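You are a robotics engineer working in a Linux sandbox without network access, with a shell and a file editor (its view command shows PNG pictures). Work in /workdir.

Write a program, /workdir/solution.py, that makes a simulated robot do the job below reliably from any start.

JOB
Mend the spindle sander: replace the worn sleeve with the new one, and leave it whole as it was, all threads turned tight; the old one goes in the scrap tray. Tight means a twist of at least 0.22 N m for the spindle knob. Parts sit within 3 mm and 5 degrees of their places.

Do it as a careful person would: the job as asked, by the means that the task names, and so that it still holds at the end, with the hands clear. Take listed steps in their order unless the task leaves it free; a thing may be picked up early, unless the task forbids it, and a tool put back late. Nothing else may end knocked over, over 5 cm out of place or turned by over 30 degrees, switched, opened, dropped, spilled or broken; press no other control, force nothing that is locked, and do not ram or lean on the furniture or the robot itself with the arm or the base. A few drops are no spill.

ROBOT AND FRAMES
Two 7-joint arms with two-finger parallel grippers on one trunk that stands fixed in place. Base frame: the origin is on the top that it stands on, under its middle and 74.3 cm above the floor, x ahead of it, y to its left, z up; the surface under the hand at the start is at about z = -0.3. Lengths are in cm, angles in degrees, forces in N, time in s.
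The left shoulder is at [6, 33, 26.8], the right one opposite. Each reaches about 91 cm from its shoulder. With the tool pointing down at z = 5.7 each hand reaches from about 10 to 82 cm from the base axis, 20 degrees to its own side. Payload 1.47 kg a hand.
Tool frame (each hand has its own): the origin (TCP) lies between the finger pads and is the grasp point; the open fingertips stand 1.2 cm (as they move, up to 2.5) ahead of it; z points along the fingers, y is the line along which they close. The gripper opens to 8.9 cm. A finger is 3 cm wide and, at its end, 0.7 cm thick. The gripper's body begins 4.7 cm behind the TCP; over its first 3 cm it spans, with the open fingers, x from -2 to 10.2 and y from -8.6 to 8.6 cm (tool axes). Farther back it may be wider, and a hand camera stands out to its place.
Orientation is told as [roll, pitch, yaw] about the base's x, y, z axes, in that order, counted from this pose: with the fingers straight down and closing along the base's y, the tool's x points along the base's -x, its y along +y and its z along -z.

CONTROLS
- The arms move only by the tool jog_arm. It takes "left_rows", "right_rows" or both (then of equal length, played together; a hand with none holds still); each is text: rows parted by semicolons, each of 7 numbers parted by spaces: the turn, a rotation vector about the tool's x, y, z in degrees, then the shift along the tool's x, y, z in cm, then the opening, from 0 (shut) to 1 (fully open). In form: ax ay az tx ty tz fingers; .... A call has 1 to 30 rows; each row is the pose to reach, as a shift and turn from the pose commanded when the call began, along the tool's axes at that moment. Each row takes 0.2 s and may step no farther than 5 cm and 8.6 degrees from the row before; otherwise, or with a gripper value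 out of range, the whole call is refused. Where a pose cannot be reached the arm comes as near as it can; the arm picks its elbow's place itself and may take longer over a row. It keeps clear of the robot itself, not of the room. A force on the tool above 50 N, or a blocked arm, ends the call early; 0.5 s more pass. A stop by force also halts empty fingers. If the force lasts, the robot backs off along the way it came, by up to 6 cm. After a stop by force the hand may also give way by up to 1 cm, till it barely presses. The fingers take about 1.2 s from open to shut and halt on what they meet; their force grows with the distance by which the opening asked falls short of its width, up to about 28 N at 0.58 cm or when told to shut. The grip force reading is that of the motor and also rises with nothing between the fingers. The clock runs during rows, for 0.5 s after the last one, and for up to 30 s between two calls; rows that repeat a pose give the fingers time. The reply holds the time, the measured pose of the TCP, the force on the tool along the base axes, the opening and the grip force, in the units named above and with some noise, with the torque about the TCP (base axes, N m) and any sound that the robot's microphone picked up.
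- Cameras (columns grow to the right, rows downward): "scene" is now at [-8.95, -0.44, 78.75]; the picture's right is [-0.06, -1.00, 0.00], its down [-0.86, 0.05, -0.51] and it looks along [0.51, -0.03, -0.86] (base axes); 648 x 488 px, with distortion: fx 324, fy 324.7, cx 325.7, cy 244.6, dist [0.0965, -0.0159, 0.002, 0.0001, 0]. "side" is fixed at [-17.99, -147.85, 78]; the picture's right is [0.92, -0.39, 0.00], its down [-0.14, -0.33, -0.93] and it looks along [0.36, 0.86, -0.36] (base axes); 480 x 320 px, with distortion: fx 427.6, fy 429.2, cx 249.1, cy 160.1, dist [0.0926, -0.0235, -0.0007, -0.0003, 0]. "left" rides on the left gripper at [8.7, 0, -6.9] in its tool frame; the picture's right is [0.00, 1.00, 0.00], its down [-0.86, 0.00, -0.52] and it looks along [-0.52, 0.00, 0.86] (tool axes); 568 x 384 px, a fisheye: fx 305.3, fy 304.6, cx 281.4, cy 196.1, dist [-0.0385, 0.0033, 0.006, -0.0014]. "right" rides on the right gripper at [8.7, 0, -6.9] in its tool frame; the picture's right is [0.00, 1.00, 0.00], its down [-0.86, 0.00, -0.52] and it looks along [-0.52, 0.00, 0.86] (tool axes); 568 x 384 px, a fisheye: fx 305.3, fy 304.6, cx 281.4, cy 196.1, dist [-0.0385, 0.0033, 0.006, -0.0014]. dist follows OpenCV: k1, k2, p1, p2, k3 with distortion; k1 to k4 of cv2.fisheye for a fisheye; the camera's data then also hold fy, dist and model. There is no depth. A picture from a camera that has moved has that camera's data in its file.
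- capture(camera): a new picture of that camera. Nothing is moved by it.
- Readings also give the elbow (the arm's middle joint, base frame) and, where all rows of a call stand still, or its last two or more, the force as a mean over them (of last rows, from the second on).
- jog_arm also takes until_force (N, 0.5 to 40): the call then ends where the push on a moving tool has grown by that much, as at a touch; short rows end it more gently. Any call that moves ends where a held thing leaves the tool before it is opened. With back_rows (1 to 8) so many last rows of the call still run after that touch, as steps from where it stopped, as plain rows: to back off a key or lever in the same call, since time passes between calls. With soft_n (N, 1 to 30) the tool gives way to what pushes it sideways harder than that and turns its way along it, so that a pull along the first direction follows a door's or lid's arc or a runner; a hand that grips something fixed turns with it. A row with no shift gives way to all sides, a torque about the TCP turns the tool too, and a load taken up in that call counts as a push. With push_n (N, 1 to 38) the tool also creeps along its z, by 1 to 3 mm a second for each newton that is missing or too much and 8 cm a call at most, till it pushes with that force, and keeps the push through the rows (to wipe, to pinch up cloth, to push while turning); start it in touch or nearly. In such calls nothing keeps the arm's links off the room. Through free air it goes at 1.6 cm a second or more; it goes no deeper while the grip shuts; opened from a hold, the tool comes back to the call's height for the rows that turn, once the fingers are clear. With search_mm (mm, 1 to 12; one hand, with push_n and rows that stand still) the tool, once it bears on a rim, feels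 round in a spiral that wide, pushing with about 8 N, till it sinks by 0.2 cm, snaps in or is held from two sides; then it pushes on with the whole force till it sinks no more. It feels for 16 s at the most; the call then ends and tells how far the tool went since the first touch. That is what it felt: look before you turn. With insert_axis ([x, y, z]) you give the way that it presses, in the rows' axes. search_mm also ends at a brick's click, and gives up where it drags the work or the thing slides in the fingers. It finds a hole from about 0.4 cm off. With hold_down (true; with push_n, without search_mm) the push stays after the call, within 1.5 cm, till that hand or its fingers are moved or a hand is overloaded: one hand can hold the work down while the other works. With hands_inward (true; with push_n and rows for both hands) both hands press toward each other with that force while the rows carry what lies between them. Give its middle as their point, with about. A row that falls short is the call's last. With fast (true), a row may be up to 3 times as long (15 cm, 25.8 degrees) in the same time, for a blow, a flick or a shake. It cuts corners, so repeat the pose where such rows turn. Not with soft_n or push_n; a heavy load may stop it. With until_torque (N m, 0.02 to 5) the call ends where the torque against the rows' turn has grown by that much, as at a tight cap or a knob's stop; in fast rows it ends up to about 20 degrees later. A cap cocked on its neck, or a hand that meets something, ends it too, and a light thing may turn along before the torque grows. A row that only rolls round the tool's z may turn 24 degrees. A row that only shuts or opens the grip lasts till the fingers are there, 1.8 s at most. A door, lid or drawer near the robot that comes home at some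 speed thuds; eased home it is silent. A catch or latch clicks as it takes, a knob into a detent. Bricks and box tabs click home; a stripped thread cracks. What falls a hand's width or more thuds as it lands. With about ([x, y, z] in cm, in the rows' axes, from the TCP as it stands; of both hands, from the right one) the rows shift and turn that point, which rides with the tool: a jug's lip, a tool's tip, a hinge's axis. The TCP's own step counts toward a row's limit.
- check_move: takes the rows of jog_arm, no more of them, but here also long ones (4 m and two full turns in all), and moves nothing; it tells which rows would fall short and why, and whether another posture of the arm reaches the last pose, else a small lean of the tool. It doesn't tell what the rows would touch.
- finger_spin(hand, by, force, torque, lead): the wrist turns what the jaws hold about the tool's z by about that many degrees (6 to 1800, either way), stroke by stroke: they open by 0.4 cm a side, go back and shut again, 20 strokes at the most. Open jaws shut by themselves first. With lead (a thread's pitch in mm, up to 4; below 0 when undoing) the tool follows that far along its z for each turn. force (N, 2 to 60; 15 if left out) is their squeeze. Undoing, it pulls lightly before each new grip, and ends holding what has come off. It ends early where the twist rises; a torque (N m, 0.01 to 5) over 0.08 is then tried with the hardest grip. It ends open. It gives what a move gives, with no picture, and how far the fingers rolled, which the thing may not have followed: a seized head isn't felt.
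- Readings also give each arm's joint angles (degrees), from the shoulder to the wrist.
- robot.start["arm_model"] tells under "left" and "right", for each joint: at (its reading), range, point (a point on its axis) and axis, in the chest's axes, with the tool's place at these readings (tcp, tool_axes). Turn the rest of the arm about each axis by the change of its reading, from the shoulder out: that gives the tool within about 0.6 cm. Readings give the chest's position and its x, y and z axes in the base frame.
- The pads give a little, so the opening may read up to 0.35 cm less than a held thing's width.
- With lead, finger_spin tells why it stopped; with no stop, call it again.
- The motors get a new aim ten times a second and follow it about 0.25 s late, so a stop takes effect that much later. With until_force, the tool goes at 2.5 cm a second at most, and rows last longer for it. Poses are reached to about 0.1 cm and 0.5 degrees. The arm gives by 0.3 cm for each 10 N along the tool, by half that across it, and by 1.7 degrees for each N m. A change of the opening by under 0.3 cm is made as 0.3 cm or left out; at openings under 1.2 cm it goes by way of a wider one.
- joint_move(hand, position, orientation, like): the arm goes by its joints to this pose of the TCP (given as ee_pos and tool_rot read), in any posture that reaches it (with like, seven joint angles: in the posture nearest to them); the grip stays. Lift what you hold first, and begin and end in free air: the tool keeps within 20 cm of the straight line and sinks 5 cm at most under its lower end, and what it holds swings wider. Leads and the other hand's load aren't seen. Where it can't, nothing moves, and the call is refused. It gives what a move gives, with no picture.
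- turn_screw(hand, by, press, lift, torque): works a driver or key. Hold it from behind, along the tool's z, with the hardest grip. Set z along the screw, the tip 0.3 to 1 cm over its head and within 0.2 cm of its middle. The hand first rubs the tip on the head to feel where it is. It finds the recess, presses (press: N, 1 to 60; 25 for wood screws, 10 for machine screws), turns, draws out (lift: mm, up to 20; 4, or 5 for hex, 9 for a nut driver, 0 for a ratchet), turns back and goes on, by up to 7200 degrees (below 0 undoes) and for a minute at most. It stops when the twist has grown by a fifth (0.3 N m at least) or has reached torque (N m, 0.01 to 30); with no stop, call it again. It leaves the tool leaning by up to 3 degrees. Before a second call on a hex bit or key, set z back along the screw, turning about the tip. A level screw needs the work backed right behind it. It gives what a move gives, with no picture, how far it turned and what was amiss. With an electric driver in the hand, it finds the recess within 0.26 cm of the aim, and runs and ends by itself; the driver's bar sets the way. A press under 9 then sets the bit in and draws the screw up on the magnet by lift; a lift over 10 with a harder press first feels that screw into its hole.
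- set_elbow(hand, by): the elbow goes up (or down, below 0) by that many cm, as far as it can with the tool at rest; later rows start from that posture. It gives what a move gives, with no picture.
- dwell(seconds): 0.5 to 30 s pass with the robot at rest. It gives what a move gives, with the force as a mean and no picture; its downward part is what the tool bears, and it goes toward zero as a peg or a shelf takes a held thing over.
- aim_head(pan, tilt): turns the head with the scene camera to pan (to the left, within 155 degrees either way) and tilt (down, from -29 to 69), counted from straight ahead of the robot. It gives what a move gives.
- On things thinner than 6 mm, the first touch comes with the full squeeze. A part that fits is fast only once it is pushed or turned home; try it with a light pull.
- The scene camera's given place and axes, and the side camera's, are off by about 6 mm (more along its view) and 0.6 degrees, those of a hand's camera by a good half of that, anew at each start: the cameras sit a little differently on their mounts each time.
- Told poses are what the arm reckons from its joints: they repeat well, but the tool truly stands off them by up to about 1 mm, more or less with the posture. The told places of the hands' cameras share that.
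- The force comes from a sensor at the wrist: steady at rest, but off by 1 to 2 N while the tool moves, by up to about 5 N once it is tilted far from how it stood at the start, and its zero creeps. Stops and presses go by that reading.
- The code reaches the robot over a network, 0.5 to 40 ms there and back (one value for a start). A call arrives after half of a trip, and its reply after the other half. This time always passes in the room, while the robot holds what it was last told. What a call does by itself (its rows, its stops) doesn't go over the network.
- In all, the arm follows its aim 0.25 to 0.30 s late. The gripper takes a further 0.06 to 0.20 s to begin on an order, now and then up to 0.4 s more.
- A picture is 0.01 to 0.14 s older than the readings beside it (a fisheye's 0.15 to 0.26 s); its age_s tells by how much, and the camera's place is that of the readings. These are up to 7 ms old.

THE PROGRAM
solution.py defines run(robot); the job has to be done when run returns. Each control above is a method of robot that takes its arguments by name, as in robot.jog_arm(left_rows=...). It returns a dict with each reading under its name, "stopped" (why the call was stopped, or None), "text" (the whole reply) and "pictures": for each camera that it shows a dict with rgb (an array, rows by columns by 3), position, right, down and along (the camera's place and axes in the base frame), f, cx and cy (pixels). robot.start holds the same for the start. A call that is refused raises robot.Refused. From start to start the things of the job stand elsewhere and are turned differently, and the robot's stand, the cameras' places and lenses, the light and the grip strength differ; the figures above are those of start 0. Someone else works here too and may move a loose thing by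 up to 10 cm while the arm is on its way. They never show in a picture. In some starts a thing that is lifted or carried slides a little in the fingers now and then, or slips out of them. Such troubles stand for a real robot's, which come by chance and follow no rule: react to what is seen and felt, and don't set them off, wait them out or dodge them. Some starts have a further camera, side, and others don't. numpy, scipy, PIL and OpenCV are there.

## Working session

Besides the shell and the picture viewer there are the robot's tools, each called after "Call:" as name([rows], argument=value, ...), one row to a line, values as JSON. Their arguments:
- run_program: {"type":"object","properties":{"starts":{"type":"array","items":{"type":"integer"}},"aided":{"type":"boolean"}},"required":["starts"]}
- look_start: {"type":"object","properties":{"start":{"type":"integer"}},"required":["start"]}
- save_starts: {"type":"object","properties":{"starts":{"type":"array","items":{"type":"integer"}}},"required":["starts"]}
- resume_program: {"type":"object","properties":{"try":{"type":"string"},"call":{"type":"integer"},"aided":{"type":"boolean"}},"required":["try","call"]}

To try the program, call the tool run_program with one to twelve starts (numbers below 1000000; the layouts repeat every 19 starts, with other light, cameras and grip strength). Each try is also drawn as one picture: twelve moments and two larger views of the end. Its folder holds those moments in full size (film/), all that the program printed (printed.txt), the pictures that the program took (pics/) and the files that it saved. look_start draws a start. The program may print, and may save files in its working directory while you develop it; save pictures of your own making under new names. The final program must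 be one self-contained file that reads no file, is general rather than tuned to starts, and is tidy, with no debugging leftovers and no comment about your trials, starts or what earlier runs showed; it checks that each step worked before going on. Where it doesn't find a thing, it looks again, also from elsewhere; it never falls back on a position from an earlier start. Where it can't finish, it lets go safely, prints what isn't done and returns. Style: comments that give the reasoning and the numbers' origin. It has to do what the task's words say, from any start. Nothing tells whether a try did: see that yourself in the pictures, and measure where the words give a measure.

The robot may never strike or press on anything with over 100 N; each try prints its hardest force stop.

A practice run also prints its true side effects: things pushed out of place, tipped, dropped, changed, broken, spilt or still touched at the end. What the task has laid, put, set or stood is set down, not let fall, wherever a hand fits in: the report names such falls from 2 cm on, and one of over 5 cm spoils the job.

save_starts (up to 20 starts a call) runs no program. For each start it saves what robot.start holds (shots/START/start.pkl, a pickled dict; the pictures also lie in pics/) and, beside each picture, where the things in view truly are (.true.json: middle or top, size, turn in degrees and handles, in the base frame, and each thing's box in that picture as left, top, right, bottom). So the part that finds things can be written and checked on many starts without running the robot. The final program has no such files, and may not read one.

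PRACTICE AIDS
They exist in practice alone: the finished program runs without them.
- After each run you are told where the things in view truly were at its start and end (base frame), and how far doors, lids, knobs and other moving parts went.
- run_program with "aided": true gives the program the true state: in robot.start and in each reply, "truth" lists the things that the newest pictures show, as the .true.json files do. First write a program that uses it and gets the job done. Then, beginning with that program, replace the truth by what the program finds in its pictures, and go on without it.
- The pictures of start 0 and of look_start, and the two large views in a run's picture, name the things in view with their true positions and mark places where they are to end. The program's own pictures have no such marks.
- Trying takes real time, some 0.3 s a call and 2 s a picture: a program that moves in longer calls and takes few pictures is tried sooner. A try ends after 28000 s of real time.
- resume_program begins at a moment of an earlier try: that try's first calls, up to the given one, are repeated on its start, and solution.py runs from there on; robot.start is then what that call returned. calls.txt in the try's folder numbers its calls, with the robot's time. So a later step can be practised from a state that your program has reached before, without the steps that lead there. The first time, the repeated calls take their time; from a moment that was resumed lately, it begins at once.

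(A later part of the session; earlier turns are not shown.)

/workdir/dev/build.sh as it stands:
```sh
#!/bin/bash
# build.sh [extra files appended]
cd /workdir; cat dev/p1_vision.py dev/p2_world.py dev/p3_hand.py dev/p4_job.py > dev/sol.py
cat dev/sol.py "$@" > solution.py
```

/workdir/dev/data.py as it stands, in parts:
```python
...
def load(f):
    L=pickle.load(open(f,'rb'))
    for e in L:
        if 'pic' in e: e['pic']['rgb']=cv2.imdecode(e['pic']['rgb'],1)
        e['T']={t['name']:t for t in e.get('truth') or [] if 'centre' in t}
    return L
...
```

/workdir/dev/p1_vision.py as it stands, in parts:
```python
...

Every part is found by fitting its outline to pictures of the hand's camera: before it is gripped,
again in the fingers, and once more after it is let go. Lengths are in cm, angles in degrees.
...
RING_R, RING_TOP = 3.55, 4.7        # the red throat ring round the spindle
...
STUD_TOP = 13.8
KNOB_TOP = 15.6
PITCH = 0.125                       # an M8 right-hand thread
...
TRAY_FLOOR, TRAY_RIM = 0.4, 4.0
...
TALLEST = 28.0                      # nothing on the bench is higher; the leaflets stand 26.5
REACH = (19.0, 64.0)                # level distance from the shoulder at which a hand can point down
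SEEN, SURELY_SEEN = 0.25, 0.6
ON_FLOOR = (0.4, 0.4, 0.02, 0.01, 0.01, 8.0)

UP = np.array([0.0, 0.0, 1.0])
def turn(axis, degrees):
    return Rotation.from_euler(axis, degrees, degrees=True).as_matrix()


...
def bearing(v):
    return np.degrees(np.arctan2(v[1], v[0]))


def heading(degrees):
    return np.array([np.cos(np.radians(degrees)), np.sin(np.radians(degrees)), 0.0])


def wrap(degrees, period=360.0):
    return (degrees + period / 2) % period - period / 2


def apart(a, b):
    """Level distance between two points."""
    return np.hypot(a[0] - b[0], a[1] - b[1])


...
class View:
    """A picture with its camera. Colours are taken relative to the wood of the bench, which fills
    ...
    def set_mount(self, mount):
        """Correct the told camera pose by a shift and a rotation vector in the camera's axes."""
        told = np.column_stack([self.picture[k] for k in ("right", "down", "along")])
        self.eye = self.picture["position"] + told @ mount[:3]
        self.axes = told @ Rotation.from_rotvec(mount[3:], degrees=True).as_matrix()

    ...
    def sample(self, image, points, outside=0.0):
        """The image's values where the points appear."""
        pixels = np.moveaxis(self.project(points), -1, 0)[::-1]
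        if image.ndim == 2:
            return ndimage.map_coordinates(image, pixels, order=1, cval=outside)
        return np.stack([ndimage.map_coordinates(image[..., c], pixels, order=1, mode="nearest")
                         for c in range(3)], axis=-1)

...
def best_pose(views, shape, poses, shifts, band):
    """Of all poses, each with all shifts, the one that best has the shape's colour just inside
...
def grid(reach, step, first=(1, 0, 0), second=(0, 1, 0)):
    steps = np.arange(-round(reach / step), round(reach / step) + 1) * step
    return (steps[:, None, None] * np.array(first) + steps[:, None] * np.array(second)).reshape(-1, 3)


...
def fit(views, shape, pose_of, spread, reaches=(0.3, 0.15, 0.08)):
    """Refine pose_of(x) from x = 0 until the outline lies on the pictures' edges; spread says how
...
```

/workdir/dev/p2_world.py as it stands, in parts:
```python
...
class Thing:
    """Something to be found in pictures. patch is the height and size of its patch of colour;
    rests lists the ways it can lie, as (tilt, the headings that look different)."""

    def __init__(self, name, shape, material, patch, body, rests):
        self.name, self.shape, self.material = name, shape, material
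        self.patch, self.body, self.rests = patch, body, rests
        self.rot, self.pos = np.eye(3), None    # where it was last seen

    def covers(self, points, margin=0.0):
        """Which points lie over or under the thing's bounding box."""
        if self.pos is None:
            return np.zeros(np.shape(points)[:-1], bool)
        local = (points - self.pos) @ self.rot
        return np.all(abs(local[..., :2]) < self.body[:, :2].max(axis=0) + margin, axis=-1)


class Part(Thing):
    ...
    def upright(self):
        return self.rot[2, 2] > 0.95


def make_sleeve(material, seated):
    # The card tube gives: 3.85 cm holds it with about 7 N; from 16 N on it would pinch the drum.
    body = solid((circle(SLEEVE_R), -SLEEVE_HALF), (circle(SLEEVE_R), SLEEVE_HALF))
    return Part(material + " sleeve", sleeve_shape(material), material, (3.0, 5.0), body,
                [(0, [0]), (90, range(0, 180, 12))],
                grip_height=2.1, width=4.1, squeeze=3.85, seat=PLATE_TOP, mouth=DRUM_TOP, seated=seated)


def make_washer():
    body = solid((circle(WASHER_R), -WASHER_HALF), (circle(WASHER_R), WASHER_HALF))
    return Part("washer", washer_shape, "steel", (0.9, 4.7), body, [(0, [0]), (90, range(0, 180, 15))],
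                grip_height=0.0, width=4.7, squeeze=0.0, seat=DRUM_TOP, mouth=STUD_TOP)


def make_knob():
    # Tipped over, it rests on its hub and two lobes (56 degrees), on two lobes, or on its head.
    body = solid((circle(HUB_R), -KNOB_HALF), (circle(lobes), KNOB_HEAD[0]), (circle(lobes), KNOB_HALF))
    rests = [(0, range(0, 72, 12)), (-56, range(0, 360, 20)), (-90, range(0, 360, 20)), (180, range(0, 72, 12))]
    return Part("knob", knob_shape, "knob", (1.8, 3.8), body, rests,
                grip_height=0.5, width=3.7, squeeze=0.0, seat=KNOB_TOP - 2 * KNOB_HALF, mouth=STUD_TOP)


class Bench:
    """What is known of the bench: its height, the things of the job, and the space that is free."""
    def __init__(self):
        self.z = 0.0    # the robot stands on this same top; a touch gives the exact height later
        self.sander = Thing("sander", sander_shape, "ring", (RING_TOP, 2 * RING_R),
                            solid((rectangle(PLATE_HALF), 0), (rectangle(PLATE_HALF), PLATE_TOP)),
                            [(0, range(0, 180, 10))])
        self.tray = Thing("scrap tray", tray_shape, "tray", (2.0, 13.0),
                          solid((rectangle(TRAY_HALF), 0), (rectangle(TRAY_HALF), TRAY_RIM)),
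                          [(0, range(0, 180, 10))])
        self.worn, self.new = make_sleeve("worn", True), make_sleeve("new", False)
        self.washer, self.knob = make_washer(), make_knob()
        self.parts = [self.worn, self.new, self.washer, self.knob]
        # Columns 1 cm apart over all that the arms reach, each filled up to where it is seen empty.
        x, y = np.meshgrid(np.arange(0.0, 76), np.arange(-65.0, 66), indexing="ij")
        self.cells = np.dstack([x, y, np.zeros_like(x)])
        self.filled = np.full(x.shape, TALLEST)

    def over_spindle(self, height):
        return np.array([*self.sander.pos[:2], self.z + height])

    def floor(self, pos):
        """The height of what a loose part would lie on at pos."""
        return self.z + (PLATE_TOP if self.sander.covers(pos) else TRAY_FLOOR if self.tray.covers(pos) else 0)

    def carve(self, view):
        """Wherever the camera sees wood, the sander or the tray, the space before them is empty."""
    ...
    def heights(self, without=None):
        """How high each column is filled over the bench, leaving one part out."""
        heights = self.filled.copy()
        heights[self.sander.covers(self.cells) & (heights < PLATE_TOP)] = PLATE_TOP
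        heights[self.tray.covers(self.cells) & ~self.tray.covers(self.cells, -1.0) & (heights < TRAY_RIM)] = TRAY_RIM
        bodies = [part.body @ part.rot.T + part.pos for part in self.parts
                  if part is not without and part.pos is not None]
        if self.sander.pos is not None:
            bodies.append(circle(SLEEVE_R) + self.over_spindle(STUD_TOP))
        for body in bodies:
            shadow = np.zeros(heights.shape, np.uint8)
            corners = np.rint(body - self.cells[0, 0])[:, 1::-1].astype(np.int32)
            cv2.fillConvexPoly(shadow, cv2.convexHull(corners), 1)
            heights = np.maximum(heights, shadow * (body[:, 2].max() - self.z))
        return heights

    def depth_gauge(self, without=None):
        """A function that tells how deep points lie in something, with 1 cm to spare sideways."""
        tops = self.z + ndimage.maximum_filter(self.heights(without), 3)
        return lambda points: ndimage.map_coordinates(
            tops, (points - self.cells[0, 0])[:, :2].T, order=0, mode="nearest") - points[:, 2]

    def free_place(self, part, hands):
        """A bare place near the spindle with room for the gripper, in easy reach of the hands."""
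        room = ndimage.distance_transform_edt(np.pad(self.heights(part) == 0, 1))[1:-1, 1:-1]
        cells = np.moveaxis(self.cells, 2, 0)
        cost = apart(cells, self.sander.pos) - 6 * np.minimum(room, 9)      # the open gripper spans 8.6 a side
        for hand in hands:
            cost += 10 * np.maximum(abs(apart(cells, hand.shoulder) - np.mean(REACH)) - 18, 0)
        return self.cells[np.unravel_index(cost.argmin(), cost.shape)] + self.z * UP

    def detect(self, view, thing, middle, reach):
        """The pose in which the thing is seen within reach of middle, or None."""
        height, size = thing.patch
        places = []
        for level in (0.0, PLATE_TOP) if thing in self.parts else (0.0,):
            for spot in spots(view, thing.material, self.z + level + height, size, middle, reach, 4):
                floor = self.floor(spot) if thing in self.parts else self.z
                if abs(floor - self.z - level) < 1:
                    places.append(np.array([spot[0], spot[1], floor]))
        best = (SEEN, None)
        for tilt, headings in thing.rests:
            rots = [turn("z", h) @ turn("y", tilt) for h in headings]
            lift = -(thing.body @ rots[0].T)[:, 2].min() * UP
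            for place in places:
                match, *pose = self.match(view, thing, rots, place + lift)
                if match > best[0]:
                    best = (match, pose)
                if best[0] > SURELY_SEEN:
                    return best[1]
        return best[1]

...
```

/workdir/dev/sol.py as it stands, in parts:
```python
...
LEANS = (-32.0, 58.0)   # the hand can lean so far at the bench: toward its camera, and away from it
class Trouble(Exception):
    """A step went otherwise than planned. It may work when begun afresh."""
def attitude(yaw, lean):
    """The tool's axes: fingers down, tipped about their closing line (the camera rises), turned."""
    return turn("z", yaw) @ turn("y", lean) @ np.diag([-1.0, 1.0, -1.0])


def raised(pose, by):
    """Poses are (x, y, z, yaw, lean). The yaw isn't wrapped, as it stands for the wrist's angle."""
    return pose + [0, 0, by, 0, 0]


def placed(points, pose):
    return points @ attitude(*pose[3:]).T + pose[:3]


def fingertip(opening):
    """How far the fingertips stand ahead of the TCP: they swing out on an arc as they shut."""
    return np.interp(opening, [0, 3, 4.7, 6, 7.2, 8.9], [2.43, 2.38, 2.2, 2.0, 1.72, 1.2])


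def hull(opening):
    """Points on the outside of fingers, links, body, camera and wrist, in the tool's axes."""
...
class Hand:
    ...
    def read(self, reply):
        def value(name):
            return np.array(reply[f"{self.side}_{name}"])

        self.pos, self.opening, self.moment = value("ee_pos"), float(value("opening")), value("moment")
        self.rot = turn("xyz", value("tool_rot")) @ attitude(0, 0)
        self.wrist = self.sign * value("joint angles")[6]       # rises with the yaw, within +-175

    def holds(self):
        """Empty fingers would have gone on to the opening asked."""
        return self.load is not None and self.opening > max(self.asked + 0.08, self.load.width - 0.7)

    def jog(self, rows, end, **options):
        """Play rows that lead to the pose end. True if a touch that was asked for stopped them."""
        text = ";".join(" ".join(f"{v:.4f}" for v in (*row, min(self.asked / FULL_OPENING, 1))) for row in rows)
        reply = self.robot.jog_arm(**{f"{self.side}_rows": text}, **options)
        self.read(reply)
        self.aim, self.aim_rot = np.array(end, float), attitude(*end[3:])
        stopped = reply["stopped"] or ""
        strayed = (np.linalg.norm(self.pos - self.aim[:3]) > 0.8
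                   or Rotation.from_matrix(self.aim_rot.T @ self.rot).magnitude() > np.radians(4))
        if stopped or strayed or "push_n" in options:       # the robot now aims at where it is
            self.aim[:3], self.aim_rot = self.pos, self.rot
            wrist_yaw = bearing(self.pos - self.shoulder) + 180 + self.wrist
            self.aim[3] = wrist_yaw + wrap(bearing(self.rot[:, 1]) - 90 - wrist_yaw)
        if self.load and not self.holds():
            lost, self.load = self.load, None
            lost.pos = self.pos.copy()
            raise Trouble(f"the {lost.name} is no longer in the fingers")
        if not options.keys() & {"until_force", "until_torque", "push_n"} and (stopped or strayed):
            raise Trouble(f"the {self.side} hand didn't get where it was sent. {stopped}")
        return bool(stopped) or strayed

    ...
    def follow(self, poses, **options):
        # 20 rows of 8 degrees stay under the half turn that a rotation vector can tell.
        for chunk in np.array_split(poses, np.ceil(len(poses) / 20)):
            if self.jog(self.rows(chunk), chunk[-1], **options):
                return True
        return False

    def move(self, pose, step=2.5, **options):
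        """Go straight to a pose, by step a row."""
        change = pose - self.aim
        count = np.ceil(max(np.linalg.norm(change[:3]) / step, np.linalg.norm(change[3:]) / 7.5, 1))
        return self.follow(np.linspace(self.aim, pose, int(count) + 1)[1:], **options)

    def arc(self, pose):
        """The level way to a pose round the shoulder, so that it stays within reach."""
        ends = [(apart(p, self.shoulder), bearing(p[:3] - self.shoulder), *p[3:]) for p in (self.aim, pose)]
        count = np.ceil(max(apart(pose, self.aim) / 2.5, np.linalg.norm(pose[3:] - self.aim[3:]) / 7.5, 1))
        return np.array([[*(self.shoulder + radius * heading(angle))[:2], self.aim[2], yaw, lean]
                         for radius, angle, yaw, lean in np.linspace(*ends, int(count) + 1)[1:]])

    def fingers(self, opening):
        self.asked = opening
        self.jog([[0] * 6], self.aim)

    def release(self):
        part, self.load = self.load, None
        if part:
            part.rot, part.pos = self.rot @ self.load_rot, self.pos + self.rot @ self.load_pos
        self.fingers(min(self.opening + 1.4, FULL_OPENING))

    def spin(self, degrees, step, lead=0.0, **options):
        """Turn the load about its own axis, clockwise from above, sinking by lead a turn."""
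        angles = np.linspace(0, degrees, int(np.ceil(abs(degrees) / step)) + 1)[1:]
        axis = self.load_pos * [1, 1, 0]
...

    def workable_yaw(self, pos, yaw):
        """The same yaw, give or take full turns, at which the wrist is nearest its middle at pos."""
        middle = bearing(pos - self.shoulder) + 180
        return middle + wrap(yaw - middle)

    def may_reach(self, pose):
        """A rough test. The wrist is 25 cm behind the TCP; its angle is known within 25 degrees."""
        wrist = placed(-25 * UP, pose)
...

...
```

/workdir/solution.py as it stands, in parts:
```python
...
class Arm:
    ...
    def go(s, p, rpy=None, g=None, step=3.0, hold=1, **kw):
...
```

```bash
cd /workdir && python3 - <<'E'
s=open('dev/p1_vision.py').read()
s=s.replace("SEEN, SURELY_SEEN = 0.25, 0.6\n","")
s=s.replace("ON_FLOOR = (0.4, 0.4, 0.02, 0.01, 0.01, 8.0)\n",'''
# How far a pose may be off its guess: three shifts and three turns.
ON_FLOOR = (0.4, 0.4, 0.02, 0.01, 0.01, 8.0)    # base axes: what lies on a floor can only slide
ON_SPINDLE = (0.02, 0.02, 0.02, 0.01, 0.01, 8.0)
IN_FINGERS = (0.3, 0.05, 0.3, 0.2, 1.0, 4.0)    # tool axes: it can slide and pivot between the pads
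''')
open('dev/p1_vision.py','w').write(s)
s=open('dev/p2_world.py').read()
s=s.replace('''    """Something to be found in pictures. patch is the height and size of its patch of colour;
    rests lists the ways it can lie, as (tilt, the headings that look different)."""

    def __init__(self, name, shape, material, patch, body, rests):
        self.name, self.shape, self.material = name, shape, material
''','''    """Something to be found in pictures. full_match is what its outline scores in a clear view (not
    all of its edges part two colours); patch is the height and size of its patch of colour; rests
    lists the ways it can lie, as (tilt, the headings that look different)."""

    def __init__(self, name, shape, material, full_match, patch, body, rests):
        self.name, self.shape, self.material, self.full_match = name, shape, material, full_match
''')
s=s.replace('material, (3.0, 5.0)','material, 0.55, (3.0, 5.0)').replace('"steel", (0.9, 4.7)','"steel", 0.85, (0.9, 4.7)').replace('"knob", (1.8, 3.8)','"knob", 0.95, (1.8, 4.2)').replace('"ring", (RING_TOP','"ring", 0.7, (RING_TOP').replace('"tray", (2.0','"tray", 0.4, (2.0')
s=s.replace("middle, reach, 4):","middle, reach, 10):")
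s=s.replace("                if abs(floor - self.z - level) < 1:","                # The leaflet shows pictures of the parts: nothing counts where something tall stands.\n                if abs(floor - self.z - level) < 1 and not (thing in self.parts and self.at(tall, spot)):")
s=s.replace("        places = []\n","        tall = ndimage.minimum_filter(self.filled, 5) == TALLEST\n        places = []\n")
s=s.replace("best = (SEEN, None)","best = (0.55 * thing.full_match, None)").replace("best[0] > SURELY_SEEN","best[0] > 0.9 * thing.full_match")
s=s.replace('''        return lambda points: ndimage.map_coordinates(
            tops, (points - self.cells[0, 0])[:, :2].T, order=0, mode="nearest") - points[:, 2]
''','''        return lambda points: self.at(tops, points) - points[:, 2]
''')
s=s.replace('''    def over_spindle(self''','''    def at(self, columns, points):
        index = np.rint(points - self.cells[0, 0])[..., :2].astype(int)
        return columns[tuple(np.clip(index, 0, np.subtract(columns.shape, 1)).T)]

    def over_spindle(self''')
s=s.replace('''        heights = self.filled.copy()
''','''        # The camera can see under a leaning board from its side, so what adjoins it counts as tall.
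        tall = ndimage.binary_dilation(self.filled == TALLEST, iterations=5, mask=self.filled > 0)
        heights = np.where(tall, TALLEST, self.filled)
        if without and without.pos is not None:
            heights[apart(np.moveaxis(self.cells, 2, 0), without.pos) < 4.5] = 0
''')
s=s.replace('''        room = ndimage.distance_transform_edt(np.pad(self.heights(part) == 0, 1))[1:-1, 1:-1]
        cells = np.moveaxis(self.cells, 2, 0)
        cost = apart(cells, self.sander.pos) - 6 * np.minimum(room, 9)      # the open gripper spans 8.6 a side
''','''        heights, cells = self.heights(part), np.moveaxis(self.cells, 2, 0)
        cost = apart(cells, self.sander.pos)
        for free, room in ((heights == 0, 8), (heights < TALLEST, 14)):     # for the fingers, for the camera
            cost -= 50 * np.minimum(ndimage.distance_transform_edt(np.pad(free, 1))[1:-1, 1:-1] / room, 1)
''')
open('dev/p2_world.py','w').write(s)
s=open('dev/p3_hand.py').read()
s=s.replace('''    def move(self, pose, step=2.5, **options):
        """Go straight to a pose, by step a row."""
        change = pose - self.aim
        count = np.ceil(max(np.linalg.norm(change[:3]) / step, np.linalg.norm(change[3:]) / 7.5, 1))
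        return self.follow(np.linspace(self.aim, pose, int(count) + 1)[1:], **options)
''','''    def move(self, pose, step=2.5, **options):
        return self.follow(line(self.aim, pose, step), **options)
''')
s=s.replace('''def placed(points''','''def line(start, end, step):
    """Poses from after start to end, at most step and 7.5 degrees (of the 8.6 allowed) apart."""
    count = np.ceil(max(np.linalg.norm((end - start)[:3]) / step, np.linalg.norm((end - start)[3:]) / 7.5, 1))
    return np.linspace(start, end, int(count) + 1)[1:]


def placed(points''')
s=s.replace('''    def jog(self, rows''','''    def load_body(self):
        return self.load.body @ self.load_rot.T + self.load_pos

    def body(self):
        return np.vstack([hull(self.opening), self.load_body()]) if self.load else hull(self.opening)

    def foot(self):
        """The middle of the load's lower end."""
        axis = self.rot @ self.load_rot[:, 2]
        return self.pos + self.rot @ self.load_pos - np.copysign(self.load.half, axis[2]) * axis

    def jog(self, rows''')
open('dev/p3_hand.py','w').write(s)
E
cat > dev/p4_job.py <<'E'
# ----------------------------------------------------------------------------------------- job

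STROKE = 288        # four fifths of a turn: within the wrist's range, and the lobes stand as before
TIGHT = 0.38        # N m; the 0.22 asked for, and as much again as the reading can be off
TOUCH = 2.5         # N; just over the 2 N by which the force reading is off while the tool moves
ATTEMPTS = 6


class Job:
    """The left hand does the work. The right one stands aside, and helps where the left can't reach."""

    def __init__(self, robot):
        self.robot, self.bench = robot, Bench()
        self.fitter, self.helper = Hand(robot, "left"), Hand(robot, "right")
        self.hand = self.fitter     # the one that is over the bench

    # Getting about

    def travel(self, pose):
        """Rise, and go over everything on the way until the hand is above the pose."""
        hand, bench = self.hand, self.bench
        way = np.vstack([hand.aim, hand.arc(pose)])
        depth = bench.depth_gauge(hand.load)
        bodies = [placed(hand.body(), p) for p in way]
        clear = way[:, 2] + 1 + [max(depth(b).max(), bench.z + STUD_TOP - b[:, 2].min()) for b in bodies]
        clear[[0, -1]] = np.maximum(clear[[0, -1]], [hand.aim[2], pose[2]])
        row = np.arange(len(way))
        way[:, 2] = np.max(clear - 2 * abs(row[:, None] - row), axis=1)     # 2 cm a row up or down
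        end = raised(way[-1], clear[-1] - way[-1, 2])
        hand.follow(np.vstack([line(hand.aim, way[0], 1.2 if hand.load else 2.5), way, line(way[-1], end, 2)]))

    def park(self):
        """Stand the hand out at its own side, with the elbow up."""
        hand = self.hand
        outward = 50 * hand.sign
        self.travel(np.array([*(hand.shoulder + 38 * heading(outward))[:2], TALLEST + 8, outward + 180, 0]))
        hand.read(self.robot.set_elbow(hand=hand.side, by=30))

    def use(self, hand):
        if hand is not self.hand:
            self.park()
            self.hand = hand

    def choose(self, options, part):
        """Of (hand, pose, cost) options, the cheapest that has room and is in reach."""
        depth = self.bench.depth_gauge(part)

        def cost(option):
            hand, pose, own_cost = option
            crowded = np.sum(depth(placed(hull(part.width + 1.5), pose)) > 0.2)
            off_middle = abs(pose[3] - bearing(pose[:3] - hand.shoulder) - 180)
            return own_cost + 40 * np.sqrt(crowded) + (abs(pose[3] - hand.aim[3]) + off_middle) / 20

        for hand, pose, _ in sorted((o for o in options if o[0].may_reach(o[1])), key=cost)[:40]:
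            if hand.reaches(pose):
                return hand, pose
        raise Trouble(f"no hand can get there with the {part.name}")

    # Looking

    def look(self):
        view = self.hand.look()
        if not self.hand.load:      # a held washer mirrors the wood
            self.bench.carve(view)
        return view

    def look_from_head(self):
        view = View(self.robot.capture(camera="scene")["pictures"]["scene"])
        self.bench.carve(view)
        return view

    def look_from_above(self, pos, height=18.0, twist=180):
        """Look down on pos from as near as the hand gets; twist 180 puts the camera on the far side."""
        shoulder = self.hand.shoulder
        radius, angle = np.clip(apart(pos, shoulder), REACH[0] + 4, REACH[1] - 3), bearing(pos - shoulder)
        self.travel(np.array([*(shoulder + radius * heading(angle))[:2], self.bench.z + height, angle + twist, 0]))
        return self.look()

    def other_views(self, pos):
        yield self.look_from_head()
        if pos is not None:
            for twist in (70, 290):
                yield self.look_from_above(pos, 26, twist)
        for x, y in ((40, 10), (35, -20), (15, -12), (22, 12), (28, 45), (52, 35)):
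            for twist in (180, 70):
                yield self.look_from_above(np.array([x, y, 0]), 30, twist)

    def sight(self, thing, view, middle, reach):
        pose = self.bench.detect(view, thing, middle, reach)
        if pose:
            thing.rot, thing.pos = pose
        return pose is not None

    def confirm(self, thing):
        """Look where the thing was last seen, and follow it until two sightings agree."""
        for _ in range(3):
            last = thing.pos
            view = self.look_from_above(last, 18 if thing in self.bench.parts else 28)
            if not self.sight(thing, view, last, 18):
                return False
            if apart(thing.pos, last) < 3:
                return True
        return False

    def find(self, thing):
        last = thing.pos
        if last is not None and self.confirm(thing):
            return
        for view in self.other_views(last):
            if self.sight(thing, view, (35, 0), 60) and self.confirm(thing):
                return
        thing.pos = last
        raise Trouble(f"the {thing.name} is nowhere to be seen")

    def locate(self, part):
        """Bring a part's pose up to date. One that was lost over the spindle may be back on it."""
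        bench = self.bench
        if part.seated and part is not bench.knob:
            return
        if part.pos is not None and apart(part.pos, bench.sander.pos) < 5:
            view = self.look_from_above(bench.sander.pos, 20)
            headings = range(0, 72, 6) if part is bench.knob else [0]
            lifts = np.arange(0, 0.9, 0.1) if part is bench.knob else np.zeros(1)   # it may be part way on
            poses = [(turn("z", h), bench.over_spindle(part.seat + part.half)) for h in headings]
            _, rot, pos = best_pose([view], part.shape, poses, lifts[:, None] * UP, 0.12)
            support, rot, pos = refine(view, part.shape, rot, pos, ON_SPINDLE, reaches=(0.15, 0.1))
            part.seated = support > 0.55
            if part.seated:
                part.rot, part.pos = rot, bench.over_spindle(pos[2] - bench.z)
                return
        self.find(part)

    def check_load(self):
        """See where the part sits in the fingers now; it may have slid."""
        hand, view = self.hand, self.look()
        rot, pos = hand.rot @ hand.load_rot, hand.pos + hand.rot @ hand.load_pos
        best = (0.0, rot, pos)
        for slide in sorted(grid(0.8, 0.4, hand.rot[:, 0], hand.rot[:, 2]), key=np.linalg.norm):
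            best = max(best, refine(view, hand.load.shape, rot, pos + slide, IN_FINGERS, hand.rot),
                       key=lambda found: found[0])
            if best[0] > 0.75:
                break
        if best[0] < 0.45:
            raise Trouble(f"the {hand.load.name} is askew in the fingers")
        hand.load_rot, hand.load_pos = hand.rot.T @ best[1], (best[2] - hand.pos) @ hand.rot
        return view

    # Taking and setting down

    def grip_pose(self, part, top, yaw, lean):
        """The pose that has the part's grip point between the pads, the tips just off its floor."""
        rot = attitude(yaw, lean)
        across = part.body @ part.rot.T @ rot[:, 1]     # a lobe on one side, two on the other: off centre
        pos = part.pos + part.grip_height * top - 1.1 * rot[:, 2] + (across.max() + across.min()) / 2 * rot[:, 1]
        lowest = part.pos[2] + (part.body @ part.rot.T)[:, 2].min()
        pos[2] = max(pos[2], lowest + 0.12 - (hull(part.width) @ rot.T)[:, 2].min())
        return np.array([*pos, yaw, lean])

    def grips(self, part, hand):
        """Ways to grip a part, with their costs. A tipped one is taken with the hand leaning so that
        leaning back stands it up."""
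        axis = part.rot[:, 2]
        lobe = bearing(part.rot[:, 0]) + 90
        if abs(axis[2]) > 0.95:
            leans = ((0, 0), (-15, 60), (20, 60), (-28, 70)) if part.upright() else ((LEANS[1], 0),)
            ways = [(axis, lobe + turned, lean, cost) for lean, cost in leans[:1 if part.seated else None]
                    for turned in range(0, 360, 15 if part.reversible else 36)]
        else:
            ways = [(top, bearing(side * top), np.clip(np.mean(LEANS) + side * np.degrees(np.arccos(top[2])) / 2, *LEANS), 0)
                    for top in ((axis, -axis) if part.reversible else (axis,)) for side in (1, -1)]
        return [(self.grip_pose(part, top, hand.workable_yaw(part.pos, yaw), lean), cost)
                for top, yaw, lean, cost in ways]

    def reach_for(self, part, pose):
        hand = self.hand
        hand.asked = part.width + 1.5
        self.travel(pose)
        if self.lower(pose, 0.5, 4):
            raise Trouble(f"the fingers met something on their way to the {part.name}")

    def grip(self, part):
        hand = self.hand
        hand.fingers(part.squeeze)
        hand.load, hand.load_rot, hand.load_pos = part, hand.rot.T @ part.rot, (part.pos - hand.pos) @ hand.rot
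        if not hand.holds() or hand.opening > part.width + 0.4:
            hand.release()
            raise Trouble(f"the fingers missed the {part.name}")

    def pick(self, part, wanted):
        """Grip a part where it lies, with the wanted hand if that can."""
        self.locate(part)
        hand, pose = self.choose([(hand, pose, cost + 100 * (hand is not wanted))
                                  for hand in (self.fitter, self.helper)[:1 if part.seated else None]
                                  for pose, cost in self.grips(part, hand)], part)
        self.use(hand)
        self.reach_for(part, pose)
        if not part.seated:     # it may have been moved up to the last moment
            support, rot, pos = refine(self.look(), part.shape, part.rot, part.pos, ON_FLOOR,
                                       reaches=(0.7, 0.35, 0.15, 0.08))
            if support < 0.4 or apart(pos, part.pos) > 0.9:
                raise Trouble(f"the {part.name} is no longer where it was seen")
            hand.move(pose + [*(pos - part.pos)[:2], 0, 0, 0], 0.3)
            part.rot, part.pos = rot, pos
        self.grip(part)

    def take(self, part, hand):
        """Get a part upright into a hand that points down, if need be by way of the bench."""
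        for _ in range(5):
            self.pick(part, hand)
            if self.hand is hand and part.upright() and hand.aim[4] == 0:
                return
            self.lay_aside(hand)
        raise Trouble(f"the {part.name} can't be stood up")

    def lower(self, pose, step, force=TOUCH):
        """Go on to a pose until something is met. A stop counts only if a second go confirms it."""
        hand = self.hand
        while hand.move(pose, step, until_force=force):
            if hand.force[2] > self.free_force + 1.0:
                return True
        return False

    def pose_for(self, place, yaw):
        """The pose that stands the load on a place, as upright as the hand can lean."""
        hand = self.hand
        axis = hand.load_rot[:, 2]
        lean = np.degrees(np.arctan2(axis[0], -axis[2]))
        if hand.load.reversible:
            lean = np.mean(LEANS) + wrap(lean - np.mean(LEANS), 180)
        lean = np.clip(lean, *LEANS) if abs(lean) > 1.5 else 0.0    # less is within the fit's error
        rot = attitude(yaw, lean)
        foot = hand.load_pos - hand.load.half * (rot @ axis)[2] * axis
        return np.array([*(place - rot @ foot)[:2], place[2] - (hand.load_body() @ rot.T)[:, 2].min(), yaw, lean])

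    def carry(self, place):
        """Bring the load above a place, turned so that the hand has room there."""
        hand = self.hand
        yaws = [hand.workable_yaw(place, hand.aim[3] + turned) for turned in range(0, 360, 15)]
        self.travel(self.choose([(hand, self.pose_for(place, yaw), 0) for yaw in yaws], hand.load)[1])

    def set_down(self, place):
        """Lower the load until it is borne, and let go. It may have slid by 1 cm either way."""
        hand = self.hand
        self.carry(place)
        pose = self.pose_for(place, hand.aim[3])
        if self.lower(raised(pose, 1.2), 0.5) and hand.pos[2] > pose[2] + 2:
            raise Trouble(f"something is in the way of the {hand.load.name}")
        self.lower(raised(pose, -1.5), 0.15)
        hand.release()

    def lay_aside(self, *hands):
        self.set_down(self.bench.free_place(self.hand.load, [self.hand, *hands]))

    def slip_on(self):
        """Lower the load over the spindle until it is borne. Returns the height of its foot."""
        hand, bench, part = self.hand, self.bench, self.hand.load
        for _ in range(2):
            self.check_load()
            pose = self.pose_for(bench.over_spindle(STUD_TOP + 0.5), hand.aim[3])
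            hand.move(pose, 0.5)
            if apart(hand.foot(), bench.sander.pos) < 0.05:
                break
        pose = raised(pose, part.seat - STUD_TOP - 1.5)
        self.lower(pose, 0.15)
        self.check_load()
        if part is not bench.knob and hand.foot()[2] - bench.z > part.seat + 0.35:
            hand.follow([hand.aim] * 3, push_n=5, search_mm=4)
            self.lower(raised(hand.aim, pose[2] - hand.aim[2]), 0.15)
            self.check_load()
        return hand.foot()[2] - bench.z

    # The knob's thread

    def wrench_pose(self, wrist):
        """A grip on the seated knob with one pad on a lobe and one on two, near a wrist angle."""
        hand, knob = self.hand, self.bench.knob
        yaw = hand.aim[3] + wrist - hand.wrist
        return self.grip_pose(knob, UP, yaw + wrap(bearing(knob.rot[:, 0]) + 90 - yaw, 36), 0)

    def comes_away(self):
        """A light pull tells whether the thread holds the knob."""
        return not self.hand.move(raised(self.hand.aim, 0.6), 0.1, until_force=5)

    def unscrew(self):
        hand, knob = self.hand, self.bench.knob
        pose = self.wrench_pose(-STROKE / 2)
        self.reach_for(knob, pose)
        for _ in range(12):     # the thread is six turns long
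            self.grip(knob)
            hand.spin(-STROKE, 18, PITCH)
            if self.comes_away():
                knob.seated = False
                return
            hand.release()
            pose = raised(pose, PITCH * STROKE / 360)
            hand.wind_to(pose)
        raise Trouble("the knob doesn't come off")

    def draw_tight(self):
        """Turn on in small steps, which don't swing back as a stop does. True once the twist holds."""
        hand = self.hand
        for _ in range(25):
            hand.spin(1.5, 1.5)
            if hand.moment[2] > TIGHT - 0.1 and hand.steady_twist() > TIGHT:
                return True
        return False

    def screw_on(self):
        hand, knob = self.hand, self.bench.knob
        for _ in range(16):
            start = hand.aim
            if hand.spin(hand.wrist + STROKE / 2, 12, push_n=3, until_torque=0.15) and self.draw_tight():
                hand.release()
                return
            hand.release()
            knob.pos[:2] = self.bench.sander.pos[:2]
            hand.wind_to(self.wrench_pose(STROKE / 2))
        raise Trouble("the knob doesn't get tight")

    # The steps. Each can be begun afresh after trouble.

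    def survey(self):
        """Find the spindle, and with it the true pose of the hand's camera on its mount."""
        hand, bench = self.hand, self.bench
        self.find(bench.sander)
        views = [self.look_from_above(bench.sander.pos, height, twist)
                 for height, twist in ((30, 180), (25, 315), (20, 225), (25, 135), (20, 45))]
        self.calibrate(views, 0.5)
        # The pictures can't tell the camera's height on its mount from the bench's; a touch can.
        hand.fingers(0)
        pose = np.array([*bench.over_spindle(KNOB_TOP + fingertip(0)), hand.aim[3], 0])
        hand.move(raised(pose, hand.aim[2] - pose[2]))
        touched = self.lower(raised(pose, -2), 0.1)
        height = hand.pos[2] - fingertip(0) - KNOB_TOP
        hand.move(raised(hand.aim, 1.5))
        hand.fingers(6)
        if not touched:
            raise Trouble("the knob isn't felt where it is seen")
        bench.z = height
        self.calibrate(views, 0.001)
        for part in (bench.worn, bench.washer, bench.knob):
            part.pos = bench.over_spindle(part.seat + part.half)
        for thing in (bench.tray, bench.new):
            if not any(self.sight(thing, view, bench.sander.pos, 35) for view in views):
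                self.find(thing)

    def calibrate(self, views, height_spread):
        """Seen from all round, the spindle is in one place only if the camera's mount is right."""
        bench = self.bench
        start = bench.over_spindle(0)

        def pose_of(x):
            for view in views:
                view.set_mount(x[3:])
            return np.eye(3), start + x[:3]

        # The mount is told to be off by some 0.3 cm (more along the view) and 0.3 degrees.
        spread = np.array([1, 1, height_spread, 0.25, 0.25, 0.5, 0.3, 0.3, 0.3])
        x, support = fit(views, spindle_marks, pose_of, spread, (1.2, 0.7, 0.4, 0.2, 0.08))
        if support < 0.75:
            raise Trouble("the pictures of the spindle don't agree")
        bench.sander.pos, bench.z, self.hand.mount = start + x[:3], start[2] + x[2], x[3:]

    def take_off(self, part):
        self.locate(part)
        if part.seated and part is self.bench.knob:
            self.unscrew()
        elif part.seated or self.bench.floor(part.pos) > self.bench.z:
            self.pick(part, self.fitter)
        if self.hand.load:
            self.lay_aside(self.fitter)

    def scrap(self, sleeve):
        bench = self.bench
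        if not sleeve.seated:
            self.locate(sleeve)
            if bench.tray.covers(sleeve.pos, -1):
                return
        self.find(bench.tray)
        # Off the tray's middle by 3 cm the sleeve still stands 1 cm clear of its wall.
        beyond = apart(bench.tray.pos, self.fitter.shoulder) - REACH[1] + 1
        hand = self.fitter if beyond < 3 else self.helper
        self.pick(sleeve, hand)
        if sleeve.seated:
            self.draw_off(sleeve)
        if self.hand is not hand:
            self.lay_aside(hand)
            self.pick(sleeve, hand)
        nearer = np.clip(beyond, 0, 3) * heading(bearing(hand.shoulder - bench.tray.pos)) * (hand is self.fitter)
        self.set_down(bench.tray.pos + nearer + TRAY_FLOOR * UP)
        self.find(sleeve)
        self.sight(bench.tray, self.look(), bench.tray.pos, 15)
        if not bench.tray.covers(sleeve.pos, -1):
            raise Trouble("the worn sleeve isn't in the tray")

    def draw_off(self, sleeve):
        """Lift the sleeve off, and see that the black drum, which sits loose, has stayed."""
        hand, bench = self.hand, self.bench
        gripped = hand.aim
        sleeve.seated = False
        hand.move(raised(gripped, STUD_TOP + 3 - sleeve.seat), 1.0)
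        view = self.check_load()
        drum = bench.over_spindle(sleeve.seat + 3) + grid(1.2, 0.4, hand.rot[:, 1], UP)
        if np.median(view.sample(view.light, drum)) > -0.5:
            self.lower(raised(gripped, -0.5), 0.3)
            hand.release()
            sleeve.squeeze += 0.06
            raise Trouble("the drum came up with the sleeve")

    def put_on(self, part):
        self.locate(part)
        if part.seated:
            return
        self.take(part, self.fitter)
        self.carry(self.bench.over_spindle(STUD_TOP))
        if abs(self.slip_on() - part.seat) > 0.35:
            raise Trouble(f"the {part.name} doesn't go down to its seat")
        self.hand.release()
        part.seated = True

    def fasten(self, knob):
        hand, bench = self.fitter, self.bench
        self.take_off(knob)     # if it sits wrongly on the thread, it has to start again
        self.take(knob, hand)
        self.carry(bench.over_spindle(STUD_TOP))
        self.travel(self.pose_for(bench.over_spindle(STUD_TOP), hand.aim[3] + STROKE / 2 + 15 - hand.wrist))
        if abs(self.slip_on() - STUD_TOP) > 0.4:
            raise Trouble("the knob doesn't meet the stud")
        knob.seated = True
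        self.screw_on()
        self.locate(knob)
        if not knob.seated or abs(knob.pos[2] + knob.half - bench.z - KNOB_TOP) > 0.2:
            raise Trouble("the knob is tight, but not down where it was")

    def attempt(self, step, *parts):
        for left in reversed(range(ATTEMPTS)):
            try:
                self.let_go()
                self.use(self.fitter)
                return step(*parts)
            except (Trouble, self.robot.Refused) as trouble:
                print(f"Trouble: {trouble}")
                if not left:
                    raise

    def let_go(self):
        if self.hand.load and self.hand.load.seated:
            self.hand.release()
        elif self.hand.load:
            self.lay_aside(self.fitter)

    def make_room(self):
        self.look_from_head()
        self.hand = self.helper
        self.use(self.fitter)
        self.hand.read(self.robot.set_elbow(hand=self.hand.side, by=30))

    def withdraw(self):
        self.hand.move(raised(self.hand.aim, max(0, self.bench.z + TALLEST - self.hand.aim[2])))


def run(robot):
    job = Job(robot)
    bench = job.bench
    steps = [("make room to work", job.make_room),
             ("find the sander, the tray and the new sleeve", job.survey),
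             ("take off the knob", job.take_off, bench.knob),
             ("take off the washer", job.take_off, bench.washer),
             ("put the worn sleeve in the scrap tray", job.scrap, bench.worn),
             ("put on the new sleeve", job.put_on, bench.new),
             ("put back the washer", job.put_on, bench.washer),
             ("screw the knob tight", job.fasten, bench.knob)]
    try:
        while steps:
            job.attempt(*steps[0][1:])
            steps.pop(0)
        print("The sander has its new sleeve and the knob is tight; the worn sleeve is in the scrap tray.")
    except (Trouble, robot.Refused):
        print("Not done: " + "; ".join(step[0] for step in steps) + ".")
    try:
        job.attempt(job.withdraw)
    except (Trouble, robot.Refused):
        print("Not done: draw the hands clear.")
E
python3 - <<'E'
s=open('/workdir/dev/p4_job.py').read()
s=s.replace('''        """Go on to a pose until something is met. A stop counts only if a second go confirms it."""
        hand = self.hand
        while hand.move(pose, step, until_force=force):
            if hand.force[2] > self.free_force + 1.0:
                return True
        return False
''','''        """Go on to a pose until something is met; True if it was."""
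        return self.hand.move(pose, step, until_force=force)
''').replace("            start = hand.aim\n","")
open('/workdir/dev/p4_job.py','w').write(s)
s=open('/workdir/dev/p3_hand.py').read()
s=s.replace('''    def workable_yaw(''','''    def wind_to(self, pose):
        """Turn the open hand back for a new stroke; a row that only rolls may turn 24 degrees."""
        degrees = self.aim[3] - pose[3]
        angles = np.linspace(0, degrees, int(abs(degrees) / 23) + 2)[1:]
        self.jog([[0, 0, a, 0, 0, 0] for a in angles], [*self.aim[:3], *pose[3:]])
        self.move(pose)

    def steady_twist(self):
        """The twist that the work gives back, as the mean of several readings at rest."""
        twists = []
        for _ in range(4):
            self.read(self.robot.dwell(seconds=0.5))
            twists.append(self.moment[2])
        return np.mean(twists)

    def workable_yaw(''')
open('/workdir/dev/p3_hand.py','w').write(s)
E
cat > dev/harness.py <<'E'


# ---- practice harness (not part of the final program)
import pickle as _pk, time as _tm, traceback as _tb
_f=open('log.txt','w'); _p=print; _TR={}; _PICS=[]; _JOB=[]
def log(*a): _p(*a,file=_f,flush=True)
def print(*a): log('PRINT',*a); _p(*[str(x)[:100] for x in a])
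def _r(x,n=2): return np.round(x,n).tolist()
class _Proxy:
    def __init__(s,r): s.r=r; s.start=r.start; s.Refused=r.Refused; s.n=0
    def __getattr__(s,name):
        fn=getattr(s.r,name)
        def call(**k):
            s.n+=1; r=fn(**k); side=k.get('hand') or ('right' if 'right_rows' in k else 'left')
            for t in r.get('truth') or []:
                if 'centre' in t: _TR[t['name']]=t
            if name=='capture':
                p=dict(r['pictures'][k['camera']]); p['rgb']=cv2.imencode('.png',p['rgb'])[1]; h=_JOB[0].hand
                _PICS.append(dict(n=s.n,cam=k['camera'],pic=p,p=h.pos,R=h.rot,o=h.opening,mount=h.mount,truth=r.get('truth'),load=h.load and h.load.name,bz=_JOB[0].bench.z,sander=(_JOB[0].bench.sander.rot,_JOB[0].bench.sander.pos),tray=(_JOB[0].bench.tray.rot,_JOB[0].bench.tray.pos))); log(f'    {s.n} pic#{len(_PICS)-1}',k['camera'])
            elif name=='check_move':
                if not r['text'].startswith('every'): log(f'    {s.n} check',side,r['text'][:160].replace('\n',' '))
            elif name!='dwell':
                o={a:b for a,b in k.items() if 'rows' not in a and a!='about'}
                x=[l for l in r['text'].split('\n') if not l.startswith(('left','right','chest','head','time_s','stopped'))]
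                log(f"    {s.n} {name[:3]} {side[0]} {o or ''} t={r['time_s']} p={_r(r[side+'_ee_pos'])} r={_r(r[side+'_tool_rot'])} f={_r(r[side+'_contact_force'])} mz={r[side+'_moment'][2]} o={r[side+'_opening']} g={r[side+'_grip_force']} q3,7={r[side+'_joint angles'][2]:.0f},{r[side+'_joint angles'][6]:.0f} {(r['stopped'] or '')[:110]} {x or ''}")
            return r
        return call
_N={'knob':'spindle knob','washer':'drum washer','sander':'drum washer'}
def _true(t):
    e=_TR.get(_N.get(t.name,t.name))
    if not e: return None
    p=np.array(e['centre'],float)
    if t.name=='knob' and e['tilt']<5: p-=0.14*heading(e['yaw'])
    return p,e['tilt']
def _err(t,pos):
    q=_true(t); return '' if q is None or pos is None else f'err={_r(pos-q[0])} truetilt={q[1]}'
def _wrap(cls,name,after=None,before=False):
    fn=getattr(cls,name)
    def w(s,*a,**k):
        if before: log(name,*[getattr(x,'name','') for x in a])
        r=fn(s,*a,**k)
        if after: log('  '+name,after(s,r,*a))
        return r
    setattr(cls,name,w)
for _n in ('survey','take_off','scrap','put_on','fasten','pick','set_down','slip_on','unscrew','screw_on','find','park','draw_off'): _wrap(Job,_n,before=True)
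_SUP=[]; _refine=refine
def refine(*a,**k):
    r=_refine(*a,**k); _SUP.append(r[0]); return r
_M=[]; _match=Bench.match
def _m(*a):
    r=_match(*a); _M.append(r[0]); return r
Bench.match=staticmethod(_m)
def _pop(L):
    r=_r(sorted(L)[::-1][:3]),len(L); L.clear(); _SUP.clear(); return r
def _tilt(R): return round(float(np.degrees(np.arccos(np.clip(R[2,2],-1,1)))),1)
_wrap(Job,'sight',lambda s,r,t,*a:f'{t.name} {r} match={_pop(_M)} pos={t.pos is not None and _r(t.pos)} tilt={_tilt(t.rot)} {_err(t,t.pos)}')
_wrap(Job,'locate',lambda s,r,t:f'{t.name} seated={t.seated} sup={_pop(_SUP)} z={t.pos[2]-s.bench.z-t.half:.2f} yaw={bearing(t.rot[:,0]):.0f}')
_wrap(Job,'check_load',lambda s,r:f'{s.hand.load.name} sup={_pop(_SUP)} in={_r(s.hand.load_pos)} tilt={_tilt(s.hand.rot@s.hand.load_rot)} foot={_r(s.hand.foot()-s.bench.over_spindle(0))} {_err(s.hand.load,s.hand.pos+s.hand.rot@s.hand.load_pos)}')
_wrap(Job,'grip',lambda s,r,t:f'{t.name} sup={_pop(_SUP)} in={_r(s.hand.load_pos)}')
_wrap(Job,'choose',lambda s,r,*a:f'{r[0].side} {_r(r[1],1)}')
_wrap(Job,'calibrate',lambda s,r,*a:f'{_r(s.bench.sander.pos)} mount={_r(s.hand.mount)} {_err(s.bench.sander,s.bench.over_spindle(12.65))}')
_wrap(Hand,'steady_twist',lambda s,r:round(r,2))
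_init=Job.__init__
def _i(s,r): _init(s,r); _JOB[:]=[s]
Job.__init__=_i
_run=run
def run(robot):
    try: _run(_Proxy(robot))
    except Exception: log(_tb.format_exc()); _p('CRASH',_tb.format_exc()[-300:])
    finally: _pk.dump(_PICS,open('log.pkl','wb')); np.save('heights.npy',_JOB[0].bench.heights()); log('cpu',_tm.process_time())
E
dev/build.sh dev/harness.py; python3 -c "import ast;ast.parse(open('solution.py').read())"; wc -l dev/sol.py
```

```text
1212 dev/sol.py
```

Call:
run_program(starts=[0], aided=true)

```text
start 0: the program ran to its end; ended at 2721 s after 2221 calls; force stops 0; side effects: none; picture: runs/015_start0/film.png
truly, at the start (base frame, cm): new sleeve middle [37.9, 17.8, 3.5], turned 21.0 degrees; drum washer middle [34.0, 0.5, 12.3], turned -91.0 degrees; spindle knob middle [34.0, 0.4, 14.0], turned -91.0 degrees; worn sleeve middle [34.0, 0.5, 8.1], turned -91.0 degrees; scrap tray top [33.7, -21.5, 0.1], turned -91.0 degrees; leaflet middle [56.5, -19.7, 13.0], turned -85.0 degrees; scrap tray middle [33.7, -21.5, 1.7], turned -91.0 degrees
truly, at the end (base frame, cm): rubber drum middle [34.0, 0.5, 8.1], turned -86.0 degrees; new sleeve middle [33.9, 0.5, 8.1], turned -11.0 degrees; drum washer middle [17.9, -8.0, 0.1], turned -76.0 degrees; spindle knob middle [33.9, 0.6, 14.5], turned 155.0 degrees; worn sleeve middle [33.6, -21.6, 3.9], turned -93.0 degrees; scrap tray top [33.7, -21.5, 0.1], turned -91.0 degrees; scrap tray middle [33.7, -21.5, 1.7], turned -91.0 degrees; leaflet middle [56.5, -19.7, 13.0], turned -85.0 degrees
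Trouble: the new sleeve is askew in the fingers
Trouble: the new sleeve doesn't go down to its seat
Trouble: the new sleeve doesn't go down to its seat
Trouble: the new sleeve is askew in the fingers
Trouble: the knob doesn't get tight
Trouble: the knob doesn't get tight
Trouble: the left hand didn't get where it was sent. 
Trouble: the knob doesn't get tight
Trouble: the left hand didn't get where it was sent. 
Trouble: the knob doesn't get tight
Not done: screw the knob tight.
```

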